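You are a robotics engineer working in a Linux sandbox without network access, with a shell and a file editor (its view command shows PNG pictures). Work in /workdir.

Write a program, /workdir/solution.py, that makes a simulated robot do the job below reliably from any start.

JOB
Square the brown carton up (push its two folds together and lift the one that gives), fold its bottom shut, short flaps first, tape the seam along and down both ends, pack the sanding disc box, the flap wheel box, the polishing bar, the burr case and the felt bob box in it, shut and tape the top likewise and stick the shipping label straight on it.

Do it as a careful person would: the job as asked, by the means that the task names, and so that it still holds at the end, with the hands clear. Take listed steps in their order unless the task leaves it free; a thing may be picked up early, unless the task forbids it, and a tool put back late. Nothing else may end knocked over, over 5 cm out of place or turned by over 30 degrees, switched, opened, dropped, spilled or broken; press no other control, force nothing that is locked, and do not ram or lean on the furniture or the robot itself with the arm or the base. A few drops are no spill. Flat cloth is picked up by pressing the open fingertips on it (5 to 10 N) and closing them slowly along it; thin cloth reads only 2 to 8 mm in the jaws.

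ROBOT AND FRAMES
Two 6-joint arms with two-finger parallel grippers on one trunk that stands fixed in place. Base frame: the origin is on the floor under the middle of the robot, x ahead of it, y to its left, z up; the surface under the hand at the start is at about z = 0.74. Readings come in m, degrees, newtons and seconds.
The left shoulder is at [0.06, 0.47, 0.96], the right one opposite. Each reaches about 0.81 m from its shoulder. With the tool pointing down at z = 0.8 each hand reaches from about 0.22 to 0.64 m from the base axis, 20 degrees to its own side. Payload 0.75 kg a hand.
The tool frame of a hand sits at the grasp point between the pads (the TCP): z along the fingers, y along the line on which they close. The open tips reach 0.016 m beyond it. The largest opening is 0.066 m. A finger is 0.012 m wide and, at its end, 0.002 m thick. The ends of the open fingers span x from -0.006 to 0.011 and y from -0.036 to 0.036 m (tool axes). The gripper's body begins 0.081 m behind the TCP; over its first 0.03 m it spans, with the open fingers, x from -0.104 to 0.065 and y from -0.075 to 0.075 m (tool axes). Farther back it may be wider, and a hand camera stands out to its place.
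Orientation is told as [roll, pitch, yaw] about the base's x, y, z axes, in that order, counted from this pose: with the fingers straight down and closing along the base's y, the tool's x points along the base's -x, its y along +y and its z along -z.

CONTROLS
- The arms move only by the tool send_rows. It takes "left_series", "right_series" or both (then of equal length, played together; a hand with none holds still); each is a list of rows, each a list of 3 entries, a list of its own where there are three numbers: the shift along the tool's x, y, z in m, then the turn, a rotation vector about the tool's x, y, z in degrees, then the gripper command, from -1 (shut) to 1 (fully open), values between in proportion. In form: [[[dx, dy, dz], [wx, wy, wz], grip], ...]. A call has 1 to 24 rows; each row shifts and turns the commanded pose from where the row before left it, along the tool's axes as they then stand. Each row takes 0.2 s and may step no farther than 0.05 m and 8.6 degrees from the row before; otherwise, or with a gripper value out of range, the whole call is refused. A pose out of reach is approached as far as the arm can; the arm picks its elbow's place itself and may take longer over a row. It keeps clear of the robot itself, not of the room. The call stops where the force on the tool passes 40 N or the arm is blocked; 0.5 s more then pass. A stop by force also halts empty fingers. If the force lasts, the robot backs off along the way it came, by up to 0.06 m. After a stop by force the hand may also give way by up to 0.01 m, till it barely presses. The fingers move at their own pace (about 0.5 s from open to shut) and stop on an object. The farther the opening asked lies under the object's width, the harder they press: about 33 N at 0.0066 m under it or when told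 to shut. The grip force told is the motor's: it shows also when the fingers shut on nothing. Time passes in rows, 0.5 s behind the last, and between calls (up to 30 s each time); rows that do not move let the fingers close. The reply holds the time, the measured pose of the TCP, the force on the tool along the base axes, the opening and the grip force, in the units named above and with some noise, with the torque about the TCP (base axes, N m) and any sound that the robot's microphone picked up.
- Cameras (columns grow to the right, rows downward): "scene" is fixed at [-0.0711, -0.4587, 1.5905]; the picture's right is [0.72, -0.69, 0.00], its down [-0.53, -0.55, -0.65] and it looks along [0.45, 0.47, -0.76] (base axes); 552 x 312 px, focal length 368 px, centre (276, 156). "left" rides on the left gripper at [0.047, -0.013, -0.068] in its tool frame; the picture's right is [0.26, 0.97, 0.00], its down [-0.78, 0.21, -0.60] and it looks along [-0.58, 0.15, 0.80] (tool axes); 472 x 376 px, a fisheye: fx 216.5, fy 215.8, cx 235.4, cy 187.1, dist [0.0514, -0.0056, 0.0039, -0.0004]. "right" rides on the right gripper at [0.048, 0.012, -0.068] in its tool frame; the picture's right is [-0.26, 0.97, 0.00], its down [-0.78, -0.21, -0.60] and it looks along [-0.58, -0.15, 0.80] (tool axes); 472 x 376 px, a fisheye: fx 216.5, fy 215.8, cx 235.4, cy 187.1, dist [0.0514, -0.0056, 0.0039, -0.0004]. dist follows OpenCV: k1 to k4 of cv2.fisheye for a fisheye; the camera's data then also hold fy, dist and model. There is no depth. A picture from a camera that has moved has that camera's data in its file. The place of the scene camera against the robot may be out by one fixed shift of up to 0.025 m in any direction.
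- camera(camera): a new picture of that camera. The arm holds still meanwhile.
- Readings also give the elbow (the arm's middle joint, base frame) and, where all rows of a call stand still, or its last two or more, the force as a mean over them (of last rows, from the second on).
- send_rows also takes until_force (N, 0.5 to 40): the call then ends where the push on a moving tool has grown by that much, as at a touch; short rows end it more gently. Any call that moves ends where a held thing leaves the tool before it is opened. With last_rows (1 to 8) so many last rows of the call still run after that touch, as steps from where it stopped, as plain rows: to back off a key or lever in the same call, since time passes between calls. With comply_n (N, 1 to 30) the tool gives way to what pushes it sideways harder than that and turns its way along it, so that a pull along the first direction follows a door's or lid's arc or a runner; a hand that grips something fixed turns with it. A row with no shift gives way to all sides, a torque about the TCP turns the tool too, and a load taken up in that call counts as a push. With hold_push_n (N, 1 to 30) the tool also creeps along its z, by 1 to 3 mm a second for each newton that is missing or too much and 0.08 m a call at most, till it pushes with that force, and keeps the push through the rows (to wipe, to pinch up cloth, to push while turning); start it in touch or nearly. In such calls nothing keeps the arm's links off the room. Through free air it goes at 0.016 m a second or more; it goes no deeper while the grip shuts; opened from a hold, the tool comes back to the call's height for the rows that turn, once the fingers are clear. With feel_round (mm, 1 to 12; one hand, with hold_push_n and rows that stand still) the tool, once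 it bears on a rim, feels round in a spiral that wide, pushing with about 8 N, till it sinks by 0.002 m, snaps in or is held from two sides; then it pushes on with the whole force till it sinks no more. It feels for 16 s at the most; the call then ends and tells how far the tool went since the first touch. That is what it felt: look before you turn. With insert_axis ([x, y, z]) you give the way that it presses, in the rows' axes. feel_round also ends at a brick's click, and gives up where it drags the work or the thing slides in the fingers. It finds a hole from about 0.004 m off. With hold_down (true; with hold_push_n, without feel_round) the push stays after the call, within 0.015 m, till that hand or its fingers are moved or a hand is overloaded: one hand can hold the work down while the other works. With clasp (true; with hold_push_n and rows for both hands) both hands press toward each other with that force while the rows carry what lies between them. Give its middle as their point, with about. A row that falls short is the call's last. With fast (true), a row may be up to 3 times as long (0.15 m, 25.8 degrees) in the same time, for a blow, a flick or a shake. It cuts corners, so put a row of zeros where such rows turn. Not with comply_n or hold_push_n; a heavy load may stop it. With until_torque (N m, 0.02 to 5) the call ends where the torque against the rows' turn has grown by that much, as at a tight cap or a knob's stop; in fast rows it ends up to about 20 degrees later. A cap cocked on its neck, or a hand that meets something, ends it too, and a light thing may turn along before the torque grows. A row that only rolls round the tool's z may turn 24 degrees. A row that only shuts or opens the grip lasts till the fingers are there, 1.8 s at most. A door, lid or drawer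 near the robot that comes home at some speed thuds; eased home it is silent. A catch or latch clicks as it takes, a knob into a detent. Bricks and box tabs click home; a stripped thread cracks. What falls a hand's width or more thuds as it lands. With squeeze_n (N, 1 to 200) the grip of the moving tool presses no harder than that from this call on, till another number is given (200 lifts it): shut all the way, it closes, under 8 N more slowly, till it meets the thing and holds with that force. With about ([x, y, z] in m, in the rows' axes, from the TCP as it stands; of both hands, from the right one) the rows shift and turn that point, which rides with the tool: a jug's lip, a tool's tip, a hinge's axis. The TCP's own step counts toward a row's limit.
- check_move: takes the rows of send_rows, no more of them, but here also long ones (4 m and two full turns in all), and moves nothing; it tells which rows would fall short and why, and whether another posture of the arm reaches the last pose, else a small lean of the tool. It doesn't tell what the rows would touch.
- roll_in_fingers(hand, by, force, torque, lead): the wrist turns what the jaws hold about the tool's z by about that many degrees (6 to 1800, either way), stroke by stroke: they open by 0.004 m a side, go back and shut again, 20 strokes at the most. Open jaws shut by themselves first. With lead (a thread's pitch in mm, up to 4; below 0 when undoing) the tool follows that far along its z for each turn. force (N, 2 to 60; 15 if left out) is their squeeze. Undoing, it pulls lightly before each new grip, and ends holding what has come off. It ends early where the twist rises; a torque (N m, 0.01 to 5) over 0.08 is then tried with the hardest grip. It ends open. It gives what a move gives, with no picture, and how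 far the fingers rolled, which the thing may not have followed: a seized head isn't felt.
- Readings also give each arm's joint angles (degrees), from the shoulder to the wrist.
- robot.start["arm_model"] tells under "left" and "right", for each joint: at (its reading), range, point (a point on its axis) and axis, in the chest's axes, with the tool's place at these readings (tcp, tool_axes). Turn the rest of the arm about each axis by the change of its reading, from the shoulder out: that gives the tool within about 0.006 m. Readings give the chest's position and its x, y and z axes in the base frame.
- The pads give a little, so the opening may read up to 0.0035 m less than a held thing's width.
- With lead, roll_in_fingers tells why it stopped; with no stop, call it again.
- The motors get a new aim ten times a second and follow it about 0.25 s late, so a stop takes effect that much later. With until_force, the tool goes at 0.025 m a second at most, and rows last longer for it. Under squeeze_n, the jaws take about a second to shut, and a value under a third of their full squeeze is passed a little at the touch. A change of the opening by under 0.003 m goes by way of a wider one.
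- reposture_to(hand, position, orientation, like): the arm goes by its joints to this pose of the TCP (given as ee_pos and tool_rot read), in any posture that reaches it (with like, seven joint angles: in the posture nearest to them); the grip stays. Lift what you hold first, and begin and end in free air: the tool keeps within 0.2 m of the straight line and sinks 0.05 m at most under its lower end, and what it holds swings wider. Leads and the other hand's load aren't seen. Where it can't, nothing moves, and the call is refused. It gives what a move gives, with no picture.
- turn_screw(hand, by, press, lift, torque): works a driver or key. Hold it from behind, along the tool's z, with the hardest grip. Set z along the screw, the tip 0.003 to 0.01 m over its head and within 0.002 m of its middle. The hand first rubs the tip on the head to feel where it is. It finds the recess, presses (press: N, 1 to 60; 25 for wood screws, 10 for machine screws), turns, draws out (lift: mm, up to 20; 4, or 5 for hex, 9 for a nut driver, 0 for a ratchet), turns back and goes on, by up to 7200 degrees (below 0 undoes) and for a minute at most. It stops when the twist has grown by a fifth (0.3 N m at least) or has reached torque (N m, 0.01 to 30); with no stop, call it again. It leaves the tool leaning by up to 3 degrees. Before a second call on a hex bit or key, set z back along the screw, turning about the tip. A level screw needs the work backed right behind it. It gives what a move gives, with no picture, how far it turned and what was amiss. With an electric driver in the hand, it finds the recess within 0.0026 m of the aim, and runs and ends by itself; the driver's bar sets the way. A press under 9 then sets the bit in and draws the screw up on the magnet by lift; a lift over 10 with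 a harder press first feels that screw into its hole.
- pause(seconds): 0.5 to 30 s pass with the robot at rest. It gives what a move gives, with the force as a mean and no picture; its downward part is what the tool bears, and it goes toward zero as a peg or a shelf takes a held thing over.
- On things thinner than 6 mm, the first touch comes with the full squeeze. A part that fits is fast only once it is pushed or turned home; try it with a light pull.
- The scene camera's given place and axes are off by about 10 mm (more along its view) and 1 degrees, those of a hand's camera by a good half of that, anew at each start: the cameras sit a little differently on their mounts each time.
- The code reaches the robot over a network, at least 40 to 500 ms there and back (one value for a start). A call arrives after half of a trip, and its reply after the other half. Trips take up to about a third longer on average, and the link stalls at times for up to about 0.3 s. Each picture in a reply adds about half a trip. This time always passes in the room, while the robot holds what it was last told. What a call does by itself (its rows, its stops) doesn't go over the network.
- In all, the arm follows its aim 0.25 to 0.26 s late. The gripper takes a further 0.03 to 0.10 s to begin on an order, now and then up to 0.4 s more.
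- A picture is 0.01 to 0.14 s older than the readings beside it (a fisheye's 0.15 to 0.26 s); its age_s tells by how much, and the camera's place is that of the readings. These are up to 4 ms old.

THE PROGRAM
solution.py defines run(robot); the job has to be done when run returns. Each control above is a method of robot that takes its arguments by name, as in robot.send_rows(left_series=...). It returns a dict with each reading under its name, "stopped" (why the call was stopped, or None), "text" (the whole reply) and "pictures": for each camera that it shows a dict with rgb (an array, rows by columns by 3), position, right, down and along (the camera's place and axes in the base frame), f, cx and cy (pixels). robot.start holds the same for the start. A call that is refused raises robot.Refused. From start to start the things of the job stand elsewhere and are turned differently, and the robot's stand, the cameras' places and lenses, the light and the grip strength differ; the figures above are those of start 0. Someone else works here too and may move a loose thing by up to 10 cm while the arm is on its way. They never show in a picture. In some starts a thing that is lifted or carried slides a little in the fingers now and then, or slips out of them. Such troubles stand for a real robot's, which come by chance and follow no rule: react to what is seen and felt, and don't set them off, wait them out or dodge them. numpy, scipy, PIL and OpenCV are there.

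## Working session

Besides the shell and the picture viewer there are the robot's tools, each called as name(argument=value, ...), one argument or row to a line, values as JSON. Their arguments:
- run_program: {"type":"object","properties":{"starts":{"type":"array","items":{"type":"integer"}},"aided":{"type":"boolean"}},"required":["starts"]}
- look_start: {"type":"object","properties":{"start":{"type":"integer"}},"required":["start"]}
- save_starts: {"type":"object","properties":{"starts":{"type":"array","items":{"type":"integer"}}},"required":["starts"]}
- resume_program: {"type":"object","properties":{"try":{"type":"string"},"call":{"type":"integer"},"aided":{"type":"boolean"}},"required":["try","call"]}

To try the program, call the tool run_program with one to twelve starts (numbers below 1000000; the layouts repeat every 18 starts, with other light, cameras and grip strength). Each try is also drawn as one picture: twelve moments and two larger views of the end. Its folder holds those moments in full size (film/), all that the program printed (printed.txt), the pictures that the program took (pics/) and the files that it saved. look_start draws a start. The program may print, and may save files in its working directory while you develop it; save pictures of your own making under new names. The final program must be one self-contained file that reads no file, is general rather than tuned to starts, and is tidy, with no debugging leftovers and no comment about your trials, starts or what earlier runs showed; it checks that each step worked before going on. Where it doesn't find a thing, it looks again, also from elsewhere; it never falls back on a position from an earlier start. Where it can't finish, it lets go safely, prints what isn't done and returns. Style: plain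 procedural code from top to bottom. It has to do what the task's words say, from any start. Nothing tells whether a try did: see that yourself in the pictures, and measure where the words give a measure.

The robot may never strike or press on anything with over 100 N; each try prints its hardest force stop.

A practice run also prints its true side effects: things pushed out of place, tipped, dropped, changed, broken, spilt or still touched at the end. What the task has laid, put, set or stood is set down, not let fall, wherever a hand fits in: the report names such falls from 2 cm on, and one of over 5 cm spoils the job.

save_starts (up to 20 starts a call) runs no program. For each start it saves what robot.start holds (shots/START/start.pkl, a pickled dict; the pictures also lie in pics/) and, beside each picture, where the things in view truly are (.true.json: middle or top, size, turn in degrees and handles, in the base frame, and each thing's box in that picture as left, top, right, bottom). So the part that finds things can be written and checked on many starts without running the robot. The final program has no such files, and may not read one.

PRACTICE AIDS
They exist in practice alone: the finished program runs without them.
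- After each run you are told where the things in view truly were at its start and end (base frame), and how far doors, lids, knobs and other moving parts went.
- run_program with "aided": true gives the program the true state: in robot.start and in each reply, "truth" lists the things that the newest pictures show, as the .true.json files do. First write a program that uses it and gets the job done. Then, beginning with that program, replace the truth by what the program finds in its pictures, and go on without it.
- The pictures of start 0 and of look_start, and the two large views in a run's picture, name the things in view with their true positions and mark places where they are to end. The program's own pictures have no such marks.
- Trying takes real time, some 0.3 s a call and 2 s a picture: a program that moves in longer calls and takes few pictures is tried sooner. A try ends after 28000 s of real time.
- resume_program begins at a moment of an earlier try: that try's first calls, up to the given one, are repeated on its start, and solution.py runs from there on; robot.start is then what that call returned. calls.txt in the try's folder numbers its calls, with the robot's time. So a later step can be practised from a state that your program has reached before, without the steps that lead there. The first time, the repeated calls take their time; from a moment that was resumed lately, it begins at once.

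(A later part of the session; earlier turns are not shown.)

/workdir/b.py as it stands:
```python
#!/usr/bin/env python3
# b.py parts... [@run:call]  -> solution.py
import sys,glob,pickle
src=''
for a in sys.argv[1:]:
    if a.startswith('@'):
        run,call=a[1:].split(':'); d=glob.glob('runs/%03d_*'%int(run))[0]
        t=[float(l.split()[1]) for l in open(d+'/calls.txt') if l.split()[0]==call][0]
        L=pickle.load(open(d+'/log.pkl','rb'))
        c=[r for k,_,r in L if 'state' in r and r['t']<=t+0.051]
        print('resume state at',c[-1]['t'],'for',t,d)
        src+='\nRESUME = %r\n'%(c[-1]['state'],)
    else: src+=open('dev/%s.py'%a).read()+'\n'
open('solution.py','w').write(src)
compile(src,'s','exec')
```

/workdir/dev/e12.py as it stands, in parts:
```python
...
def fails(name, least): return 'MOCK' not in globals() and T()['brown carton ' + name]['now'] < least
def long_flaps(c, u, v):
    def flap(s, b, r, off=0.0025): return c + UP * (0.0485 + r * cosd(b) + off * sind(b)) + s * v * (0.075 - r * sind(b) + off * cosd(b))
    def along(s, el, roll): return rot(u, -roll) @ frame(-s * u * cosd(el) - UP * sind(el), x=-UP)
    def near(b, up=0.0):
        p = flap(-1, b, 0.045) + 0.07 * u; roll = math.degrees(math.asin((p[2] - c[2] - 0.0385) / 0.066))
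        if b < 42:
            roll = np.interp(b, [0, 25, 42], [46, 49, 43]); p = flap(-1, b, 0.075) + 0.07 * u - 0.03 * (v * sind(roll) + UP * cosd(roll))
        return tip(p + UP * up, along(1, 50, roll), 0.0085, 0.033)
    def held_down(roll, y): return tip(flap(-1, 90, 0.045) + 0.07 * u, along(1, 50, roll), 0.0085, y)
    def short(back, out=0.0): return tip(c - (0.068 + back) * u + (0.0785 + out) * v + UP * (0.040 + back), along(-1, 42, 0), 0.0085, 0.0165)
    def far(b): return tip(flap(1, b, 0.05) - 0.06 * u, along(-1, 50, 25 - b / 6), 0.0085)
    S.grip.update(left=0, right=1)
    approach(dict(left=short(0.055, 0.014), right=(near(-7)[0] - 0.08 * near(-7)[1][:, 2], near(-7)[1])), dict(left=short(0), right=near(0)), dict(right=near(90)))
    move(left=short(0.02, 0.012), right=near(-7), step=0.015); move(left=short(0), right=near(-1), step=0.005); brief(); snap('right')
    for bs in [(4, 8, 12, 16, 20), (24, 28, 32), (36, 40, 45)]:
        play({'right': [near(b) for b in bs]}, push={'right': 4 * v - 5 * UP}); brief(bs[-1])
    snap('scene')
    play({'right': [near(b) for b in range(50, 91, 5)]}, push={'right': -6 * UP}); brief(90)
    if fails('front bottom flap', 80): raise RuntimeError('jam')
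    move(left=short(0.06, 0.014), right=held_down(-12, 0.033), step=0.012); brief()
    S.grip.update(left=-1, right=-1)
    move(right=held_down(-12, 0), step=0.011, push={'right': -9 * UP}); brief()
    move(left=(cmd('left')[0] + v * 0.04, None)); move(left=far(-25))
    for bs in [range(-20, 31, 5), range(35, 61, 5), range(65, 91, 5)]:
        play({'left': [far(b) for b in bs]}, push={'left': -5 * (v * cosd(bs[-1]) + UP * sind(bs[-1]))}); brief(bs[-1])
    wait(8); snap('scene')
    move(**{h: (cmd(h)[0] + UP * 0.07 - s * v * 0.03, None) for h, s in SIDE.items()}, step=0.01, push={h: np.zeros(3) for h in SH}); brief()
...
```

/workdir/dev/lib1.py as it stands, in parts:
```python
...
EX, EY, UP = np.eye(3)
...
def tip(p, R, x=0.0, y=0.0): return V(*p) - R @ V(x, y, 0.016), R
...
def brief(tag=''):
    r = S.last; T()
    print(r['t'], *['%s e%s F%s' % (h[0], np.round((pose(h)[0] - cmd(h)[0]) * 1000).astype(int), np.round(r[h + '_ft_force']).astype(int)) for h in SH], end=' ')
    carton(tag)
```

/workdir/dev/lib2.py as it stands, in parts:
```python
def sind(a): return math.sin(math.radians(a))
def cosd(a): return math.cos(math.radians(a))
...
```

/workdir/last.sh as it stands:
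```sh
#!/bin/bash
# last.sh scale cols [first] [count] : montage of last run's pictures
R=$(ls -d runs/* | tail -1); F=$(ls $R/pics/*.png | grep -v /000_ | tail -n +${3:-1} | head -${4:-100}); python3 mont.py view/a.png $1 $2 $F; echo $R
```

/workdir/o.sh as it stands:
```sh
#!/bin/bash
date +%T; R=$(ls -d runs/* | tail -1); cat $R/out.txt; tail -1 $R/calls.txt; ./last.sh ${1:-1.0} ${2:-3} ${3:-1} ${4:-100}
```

resume_program(
  try="017_start13",
  call=79,
  aided=true,
)

```text
start 13: the program ran to its end; ended at 207 s after 13 calls; force stops 0; side effects: to carton back is still touched; to carton left bottom is still touched; to carton right bottom is still touched; to carton front bottom is still touched; picture: runs/026_start13/film.png
truly, at the start (base frame, m): brown carton middle [0.345, 0.15, 0.742], turned -90.0 degrees; sanding disc box middle [0.244, 0.519, 0.759], turned 133.0 degrees; brown carton inside top [0.303, 0.15, 0.818], turned -90.0 degrees; flap wheel box middle [0.354, 0.532, 0.758], turned -36.0 degrees; polishing bar middle [0.556, 0.234, 0.753], turned 130.0 degrees; burr case middle [0.271, -0.387, 0.751], turned 114.0 degrees; felt bob box middle [0.384, -0.366, 0.757], turned -19.0 degrees; shipping label middle [0.473, 0.395, 0.815], turned -90.0 degrees; brown carton back wall middle [0.345, 0.0, 0.751], turned to 178.0 degrees (shut 90.0, open 0.0); brown carton back top flap middle [0.431, 0.0, 0.751], turned to 0.0 degrees (shut 90.0, open 0.0); brown carton back bottom flap middle [0.259, 0.0, 0.751], turned to 0.0 degrees (shut 90.0, open 0.0); brown carton front top flap middle [0.431, 0.15, 0.742], turned to 0.0 degrees (shut 90.0, open 0.0); brown carton left wall middle [0.345, 0.185, 0.748],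 turned to 2.0 degrees (shut 90.0, open 0.0); brown carton front bottom flap middle [0.259, 0.15, 0.742], turned to 0.0 degrees (shut 90.0, open 0.0); brown carton left top flap middle [0.428, 0.185, 0.748], turned to 0.0 degrees (shut 90.0, open 0.0); red tape gun middle [0.363, -0.215, 0.769], turned 0.0 degrees
truly, at the end (base frame, m): brown carton middle [0.291, 0.028, 0.864], turned -87.0 degrees; sanding disc box middle [0.244, 0.519, 0.759], turned 133.0 degrees; brown carton inside top [0.367, 0.032, 0.906], turned -87.0 degrees; flap wheel box middle [0.354, 0.532, 0.758], turned -36.0 degrees; burr case middle [0.271, -0.387, 0.751], turned 114.0 degrees; felt bob box middle [0.384, -0.366, 0.757], turned -19.0 degrees; shipping label middle [0.473, 0.395, 0.815], turned -90.0 degrees; brown carton right bottom flap middle [0.373, -0.045, 0.905], turned to 95.2 degrees (shut 90.0, open 0.0); brown carton left bottom flap middle [0.362, 0.104, 0.897], turned to 107.0 degrees (shut 90.0, open 0.0); brown carton right wall middle [0.374, -0.083, 0.864], turned to 87.4 degrees (shut 90.0, open 0.0); brown carton front bottom flap middle [0.328, 0.03, 0.921], turned to 77.2 degrees (shut 90.0, open 0.0); brown carton back bottom flap middle [0.445, 0.03, 0.95], turned to -1.2 degrees (shut 90.0, open 0.0); brown carton left wall middle [0.362, 0.141, 0.864], turned to 87.4 degrees (shut 90.0, open 0.0); brown carton back wall middle [0.444, 0.03, 0.864], turned to 92.6 degrees (shut 90.0, open 0.0); brown carton left top flap middle [0.362, 0.141, 0.782], turned to -0.0 degrees (shut 90.0, open 0.0); brown carton right top flap middle [0.373, -0.083, 0.781], turned to 0.0 degrees (shut 90.0, open 0.0)
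truly, parts that move: brown carton back wall turns from 90 (shut) to 0 (open) degrees: 178 at the start, 90.5 to 178 on the way, 92.6 at the end; brown carton back top flap turns from 90 (shut) to 0 (open) degrees: 0 at the start, 0 to 4.9 on the way, 4.9 at the end; brown carton back bottom flap turns from 90 (shut) to 0 (open) degrees: 0 at the start, -1.2 to 0 on the way, -1.2 at the end; brown carton front top flap turns from 90 (shut) to 0 (open) degrees: 0 at the start, 0 to 0 on the way, 0 at the end; brown carton left wall turns from 90 (shut) to 0 (open) degrees: 2 at the start, 2 to 89.5 on the way, 87.4 at the end; brown carton front bottom flap turns from 90 (shut) to 0 (open) degrees: 0 at the start, -0.6 to 77.2 on the way, 77.2 at the end; brown carton left top flap turns from 90 (shut) to 0 (open) degrees: 0 at the start, 0 to 0 on the way, -0 at the end; brown carton left bottom flap turns from 90 (shut) to 0 (open) degrees: 81.3 at the start, 81.2 to 107 on the way, 107 at the end
```

```bash
cd /workdir && ./o.sh 0.9 4 3 | cut -c1-170
```

```text
23:51:53
[0.3633 0.0302 0.864 ] -91.17256527973089 89.5
199.2 l e[ 0  0 -3] F[ 2 -1  4] r e[ 0  0 -1] F[-5 -3  0]  lbf=106 lw=88 rbf=81 rw=88 [([0.286, 0.032, 0.864], -91.0, 90)]
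201.4 l e[ 3  2 -4] F[6 0 4] r e[-3  1  0] F[-10  -5  11] 20 btf=2 fbf=11 lbf=106 lw=87 rbf=83 rw=87 [([0.29, 0.032, 0.864], -89.0, 90)]
202.9 l e[ 6  4 -4] F[7 3 5] r e[-6  2  6] F[-13  -7  16] 32 btf=5 fbf=15 lbf=106 lw=87 rbf=84 rw=87 [([0.295, 0.032, 0.864], -88.0, 90)]
204.3 l e[ 6  5 -4] F[6 2 6] r e[-4  4 10] F[-10  -4  16] 45 btf=5 fbf=26 lbf=107 lw=87 rbf=86 rw=87 [([0.296, 0.032, 0.864], -88.0, 90)]
207.3 l e[ 1  1 -5] F[2 0 4] r e[-5  0  4] F[ 2  4 10] 90 fbf=77 lbf=107 lw=87 rbf=95 rw=87 [([0.291, 0.028, 0.864], -87.0, 90)]
Traceback (most recent call last):
  File "solution.py", line 137, in run
    try: main()
         ~~~~^^
  File "solution.py", line 312, in main
    long_flaps(c, u, v)
    ~~~~~~~~~~^^^^^^^^^
  File "solution.py", line 300, in long_flaps
    if fails('front bottom flap', 80): raise RuntimeError('jam')
                                       ^^^^^^^^^^^^^^^^^^^^^^^^^
RuntimeError: jam

92 207.3 s send_rows
runs/026_start13
```

View /workdir/view/a.png

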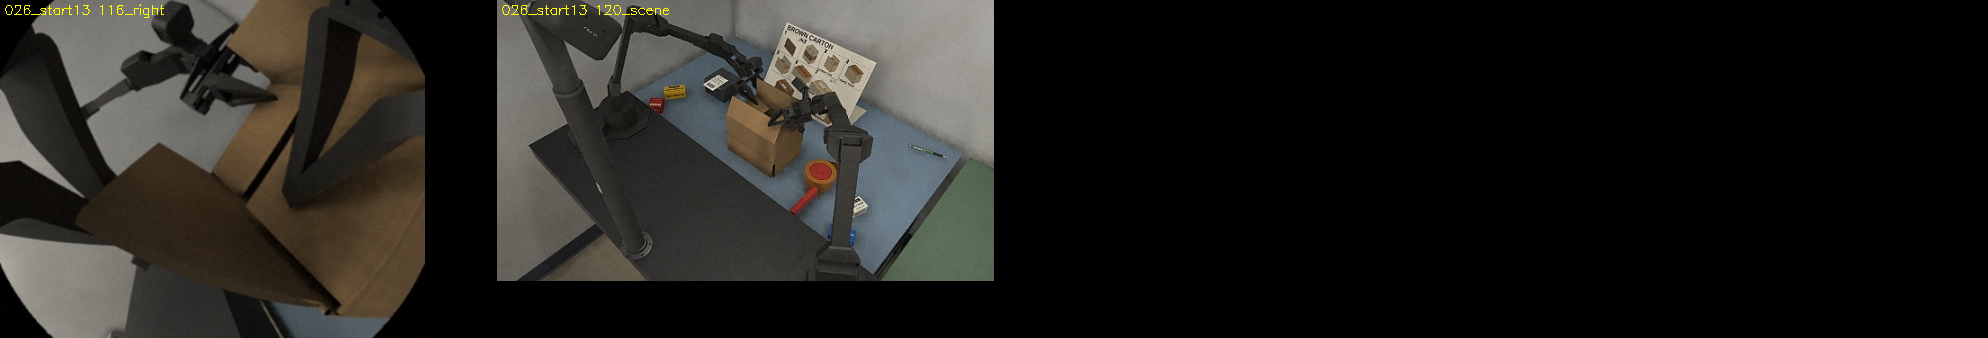

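```bash
cd /workdir && python3 - <<'EOF'
s=open('dev/e12.py').read()
a=s.index("    def near(b"); b=s.index("    def held_down")
s=s[:a]+'''    def near(b, up=0.0):
        low = c[2] + 0.037
        p = flap(-1, b, 0.05) + 0.066 * u; roll = math.degrees(math.asin(min(1, (p[2] - low) / 0.066)))
        if b < 48:
            roll = np.interp(b, [0, 40], [35, 47]); p = flap(-1, b, 0.075) + 0.066 * u
            p -= (p[2] - low - 0.066 * sind(roll)) / cosd(roll) * (v * sind(roll) + UP * cosd(roll))
        return tip(p + UP * up, along(1, 50, roll), 0.0085, 0.033)
'''+s[b:]
s=s.replace("push={'right': 4 * v - 5 * UP}","push={'right': 4 * v - 2 * UP, 'left': -3 * v}").replace("push={'right': -6 * UP}); brief(90)","push={'right': -6 * UP, 'left': 0 * v}); brief(90)")
s=s.replace("if fails('front bottom flap', 80)","if fails('front bottom flap', 65)").replace("flap(-1, 90, 0.045) + 0.07 * u","flap(-1, 90, 0.05) + 0.066 * u")
open('dev/e12.py','w').write(s)
EOF
./b.py lib1 lib2 e12 @17:79; ./dry.py 17:79 | cut -c1-200 | grep -v ' l e' | tail -3
```

```text
resume state at 182.5 for 183.8 runs/017_start13
travel 2 41 0
pick left [-82.   6. 110.  46.  47. -75.] [-37.  -4. 139. -66.  37. 113.] [-37.  -4. 139. -66.  37. 113.] [-37.  -4. 139. -66.  37. 113.]
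 time 132.6
```

resume_program(
  try="017_start13",
  call=79,
  aided=true,
)

```text
start 13: the program ran to its end; ended at 207 s after 13 calls; force stops 0; side effects: to carton back is still touched; to carton left bottom is still touched; to carton front bottom is still touched; picture: runs/027_start13/film.png
truly, at the start (base frame, m): brown carton middle [0.345, 0.15, 0.742], turned -90.0 degrees; sanding disc box middle [0.244, 0.519, 0.759], turned 133.0 degrees; brown carton inside top [0.303, 0.15, 0.818], turned -90.0 degrees; flap wheel box middle [0.354, 0.532, 0.758], turned -36.0 degrees; polishing bar middle [0.556, 0.234, 0.753], turned 130.0 degrees; burr case middle [0.271, -0.387, 0.751], turned 114.0 degrees; felt bob box middle [0.384, -0.366, 0.757], turned -19.0 degrees; shipping label middle [0.473, 0.395, 0.815], turned -90.0 degrees; brown carton back wall middle [0.345, 0.0, 0.751], turned to 178.0 degrees (shut 90.0, open 0.0); brown carton back top flap middle [0.431, 0.0, 0.751], turned to 0.0 degrees (shut 90.0, open 0.0); brown carton back bottom flap middle [0.259, 0.0, 0.751], turned to 0.0 degrees (shut 90.0, open 0.0); brown carton front top flap middle [0.431, 0.15, 0.742], turned to 0.0 degrees (shut 90.0, open 0.0); brown carton left wall middle [0.345, 0.185, 0.748], turned to 2.0 degrees (shut 90.0, open 0.0); brown carton front bottom flap middle [0.259, 0.15, 0.742], turned to 0.0 degrees (shut 90.0, open 0.0); brown carton left top flap middle [0.428, 0.185, 0.748], turned to 0.0 degrees (shut 90.0, open 0.0); red tape gun middle [0.363, -0.215, 0.769], turned 0.0 degrees
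truly, at the end (base frame, m): brown carton middle [0.311, 0.008, 0.864], turned -76.0 degrees; sanding disc box middle [0.244, 0.519, 0.759], turned 133.0 degrees; brown carton inside top [0.386, 0.026, 0.906], turned -76.0 degrees; flap wheel box middle [0.354, 0.532, 0.758], turned -36.0 degrees; burr case middle [0.271, -0.387, 0.751], turned 114.0 degrees; felt bob box middle [0.384, -0.366, 0.757], turned -19.0 degrees; shipping label middle [0.473, 0.395, 0.815], turned -90.0 degrees; brown carton right bottom flap middle [0.406, -0.05, 0.9], turned to 102.1 degrees (shut 90.0, open 0.0); brown carton front bottom flap middle [0.324, 0.011, 0.948], turned to 20.2 degrees (shut 90.0, open 0.0); brown carton left bottom flap middle [0.368, 0.096, 0.894], turned to 111.1 degrees (shut 90.0, open 0.0); brown carton back bottom flap middle [0.463, 0.037, 0.95], turned to -1.2 degrees (shut 90.0, open 0.0); brown carton left wall middle [0.361, 0.131, 0.864], turned to 87.3 degrees (shut 90.0, open 0.0); brown carton back wall middle [0.462, 0.037, 0.864], turned to 92.7 degrees (shut 90.0, open 0.0); brown carton right wall middle [0.413, -0.086, 0.864], turned to 87.4 degrees (shut 90.0, open 0.0); brown carton left top flap middle [0.361, 0.131, 0.781], turned to -0.0 degrees (shut 90.0, open 0.0); brown carton back top flap middle [0.462, 0.037, 0.778], turned to 1.2 degrees (shut 90.0, open 0.0)
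truly, parts that move: brown carton back wall turns from 90 (shut) to 0 (open) degrees: 178 at the start, 90.5 to 178 on the way, 92.7 at the end; brown carton back top flap turns from 90 (shut) to 0 (open) degrees: 0 at the start, 0 to 1.2 on the way, 1.2 at the end; brown carton back bottom flap turns from 90 (shut) to 0 (open) degrees: 0 at the start, -1.2 to 0 on the way, -1.2 at the end; brown carton front top flap turns from 90 (shut) to 0 (open) degrees: 0 at the start, -0.1 to 1.3 on the way, -0.1 at the end; brown carton left wall turns from 90 (shut) to 0 (open) degrees: 2 at the start, 2 to 89.5 on the way, 87.3 at the end; brown carton front bottom flap turns from 90 (shut) to 0 (open) degrees: 0 at the start, -0.6 to 20.5 on the way, 20.2 at the end; brown carton left top flap turns from 90 (shut) to 0 (open) degrees: 0 at the start, 0 to 0 on the way, -0 at the end; brown carton left bottom flap turns from 90 (shut) to 0 (open) degrees: 81.3 at the start, 81.2 to 111.1 on the way, 111.1 at the end
```

```bash
cd /workdir && ./o.sh 0.9 4 5 | cut -c1-170
```

```text
23:53:34
[0.3633 0.0302 0.864 ] -91.17256527973089 89.5
198.5 l e[-1  0 -5] F[ 2 -1  4] r e[0 2 0] F[-5 -3  1]  lbf=107 lw=88 rbf=101 rw=88 [([0.284, 0.034, 0.864], -91.0, 90)]
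200.8 l e[ 2  3 -5] F[4 1 4] r e[ 2 -1 -1] F[-8 -5  4] 20 fbf=9 lbf=108 lw=87 rbf=102 rw=87 [([0.292, 0.028, 0.864], -87.0, 90)]
202.3 l e[ 5  4 -5] F[6 3 5] r e[ 2 -1  0] F[-11  -7   6] 32 fbf=15 lbf=109 lw=87 rbf=102 rw=87 [([0.3, 0.02, 0.864], -83.0, 90)]
203.9 l e[ 7  6 -5] F[6 4 5] r e[ 2 -2  2] F[-12  -9   8] 45 fbf=20 lbf=111 lw=87 rbf=102 rw=87 [([0.311, 0.009, 0.864], -77.0, 90)]
206.9 l e[ 7  6 -5] F[8 3 4] r e[-14   3   3] F[-4 -2 13] 90 fbf=20 lbf=111 lw=87 rbf=102 rw=87 [([0.311, 0.008, 0.864], -76.0, 90)]
Traceback (most recent call last):
  File "solution.py", line 137, in run
    try: main()
         ~~~~^^
  File "solution.py", line 314, in main
    long_flaps(c, u, v)
    ~~~~~~~~~~^^^^^^^^^
  File "solution.py", line 302, in long_flaps
    if fails('front bottom flap', 65): raise RuntimeError('jam')
                                       ^^^^^^^^^^^^^^^^^^^^^^^^^
RuntimeError: jam

92 206.9 s send_rows
runs/027_start13Traceback (most recent call last):
  File "/workdir/mont.py", line 12, in <module>
    H=max(i.shape[0] for i in ims);W=max(i.shape[1] for i in ims)
ValueError: max() iterable argument is empty
```

View /workdir/view/a.png

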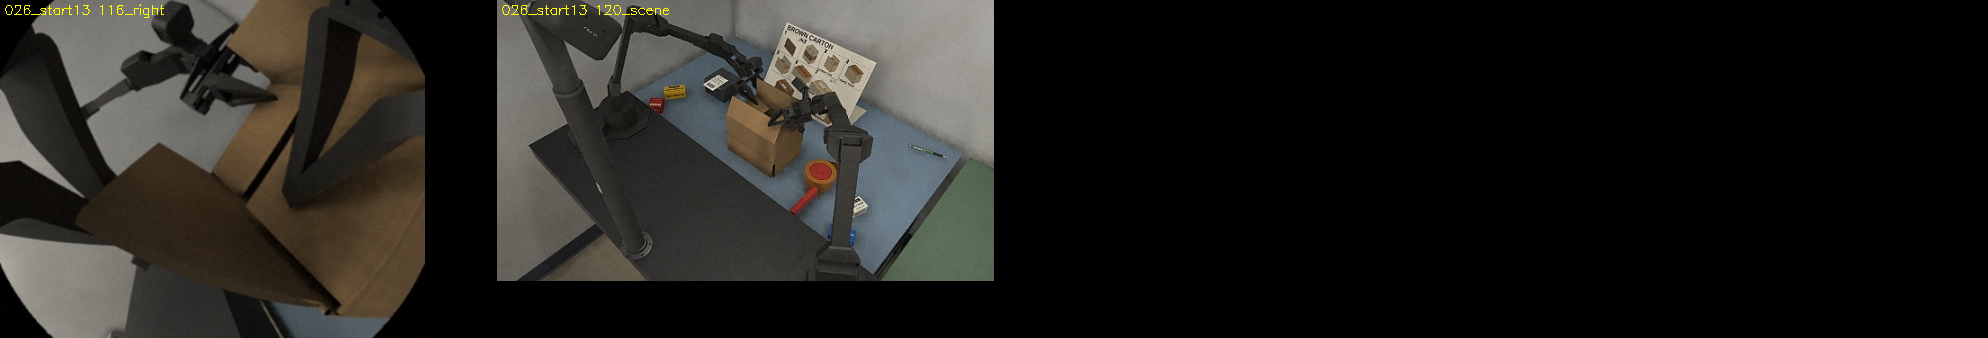

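```bash
cd /workdir && ls && ls dev runs
```

```text
b.py
crop.py
dev
dry.py
last.sh
mont.py
o.sh
pics
runs
shots
solution.py
start0
view
dev:
a1.py
a2.py
a3.py
a4.py
a5.py
a6.py
a7.py
cal13.pkl
e1.py
e10.py
e11.py
e12.py
e2.py
e3.py
e4.py
e5.py
e6.py
e7.py
e8.py
e9.py
lib0.py
lib1.py
lib2.py
map.py
s1.py
vis0.py

runs:
002_start1
003_start6
004_start13
005_start13
006_start13
007_start13
008_start13
009_start13
010_start13
011_start13
012_start13
013_start13
014_start13
015_start13
016_start13
017_start13
018_start13
019_start13
020_start13
021_start13
022_start13
023_start13
024_start13
025_start13
026_start13
027_start13
```

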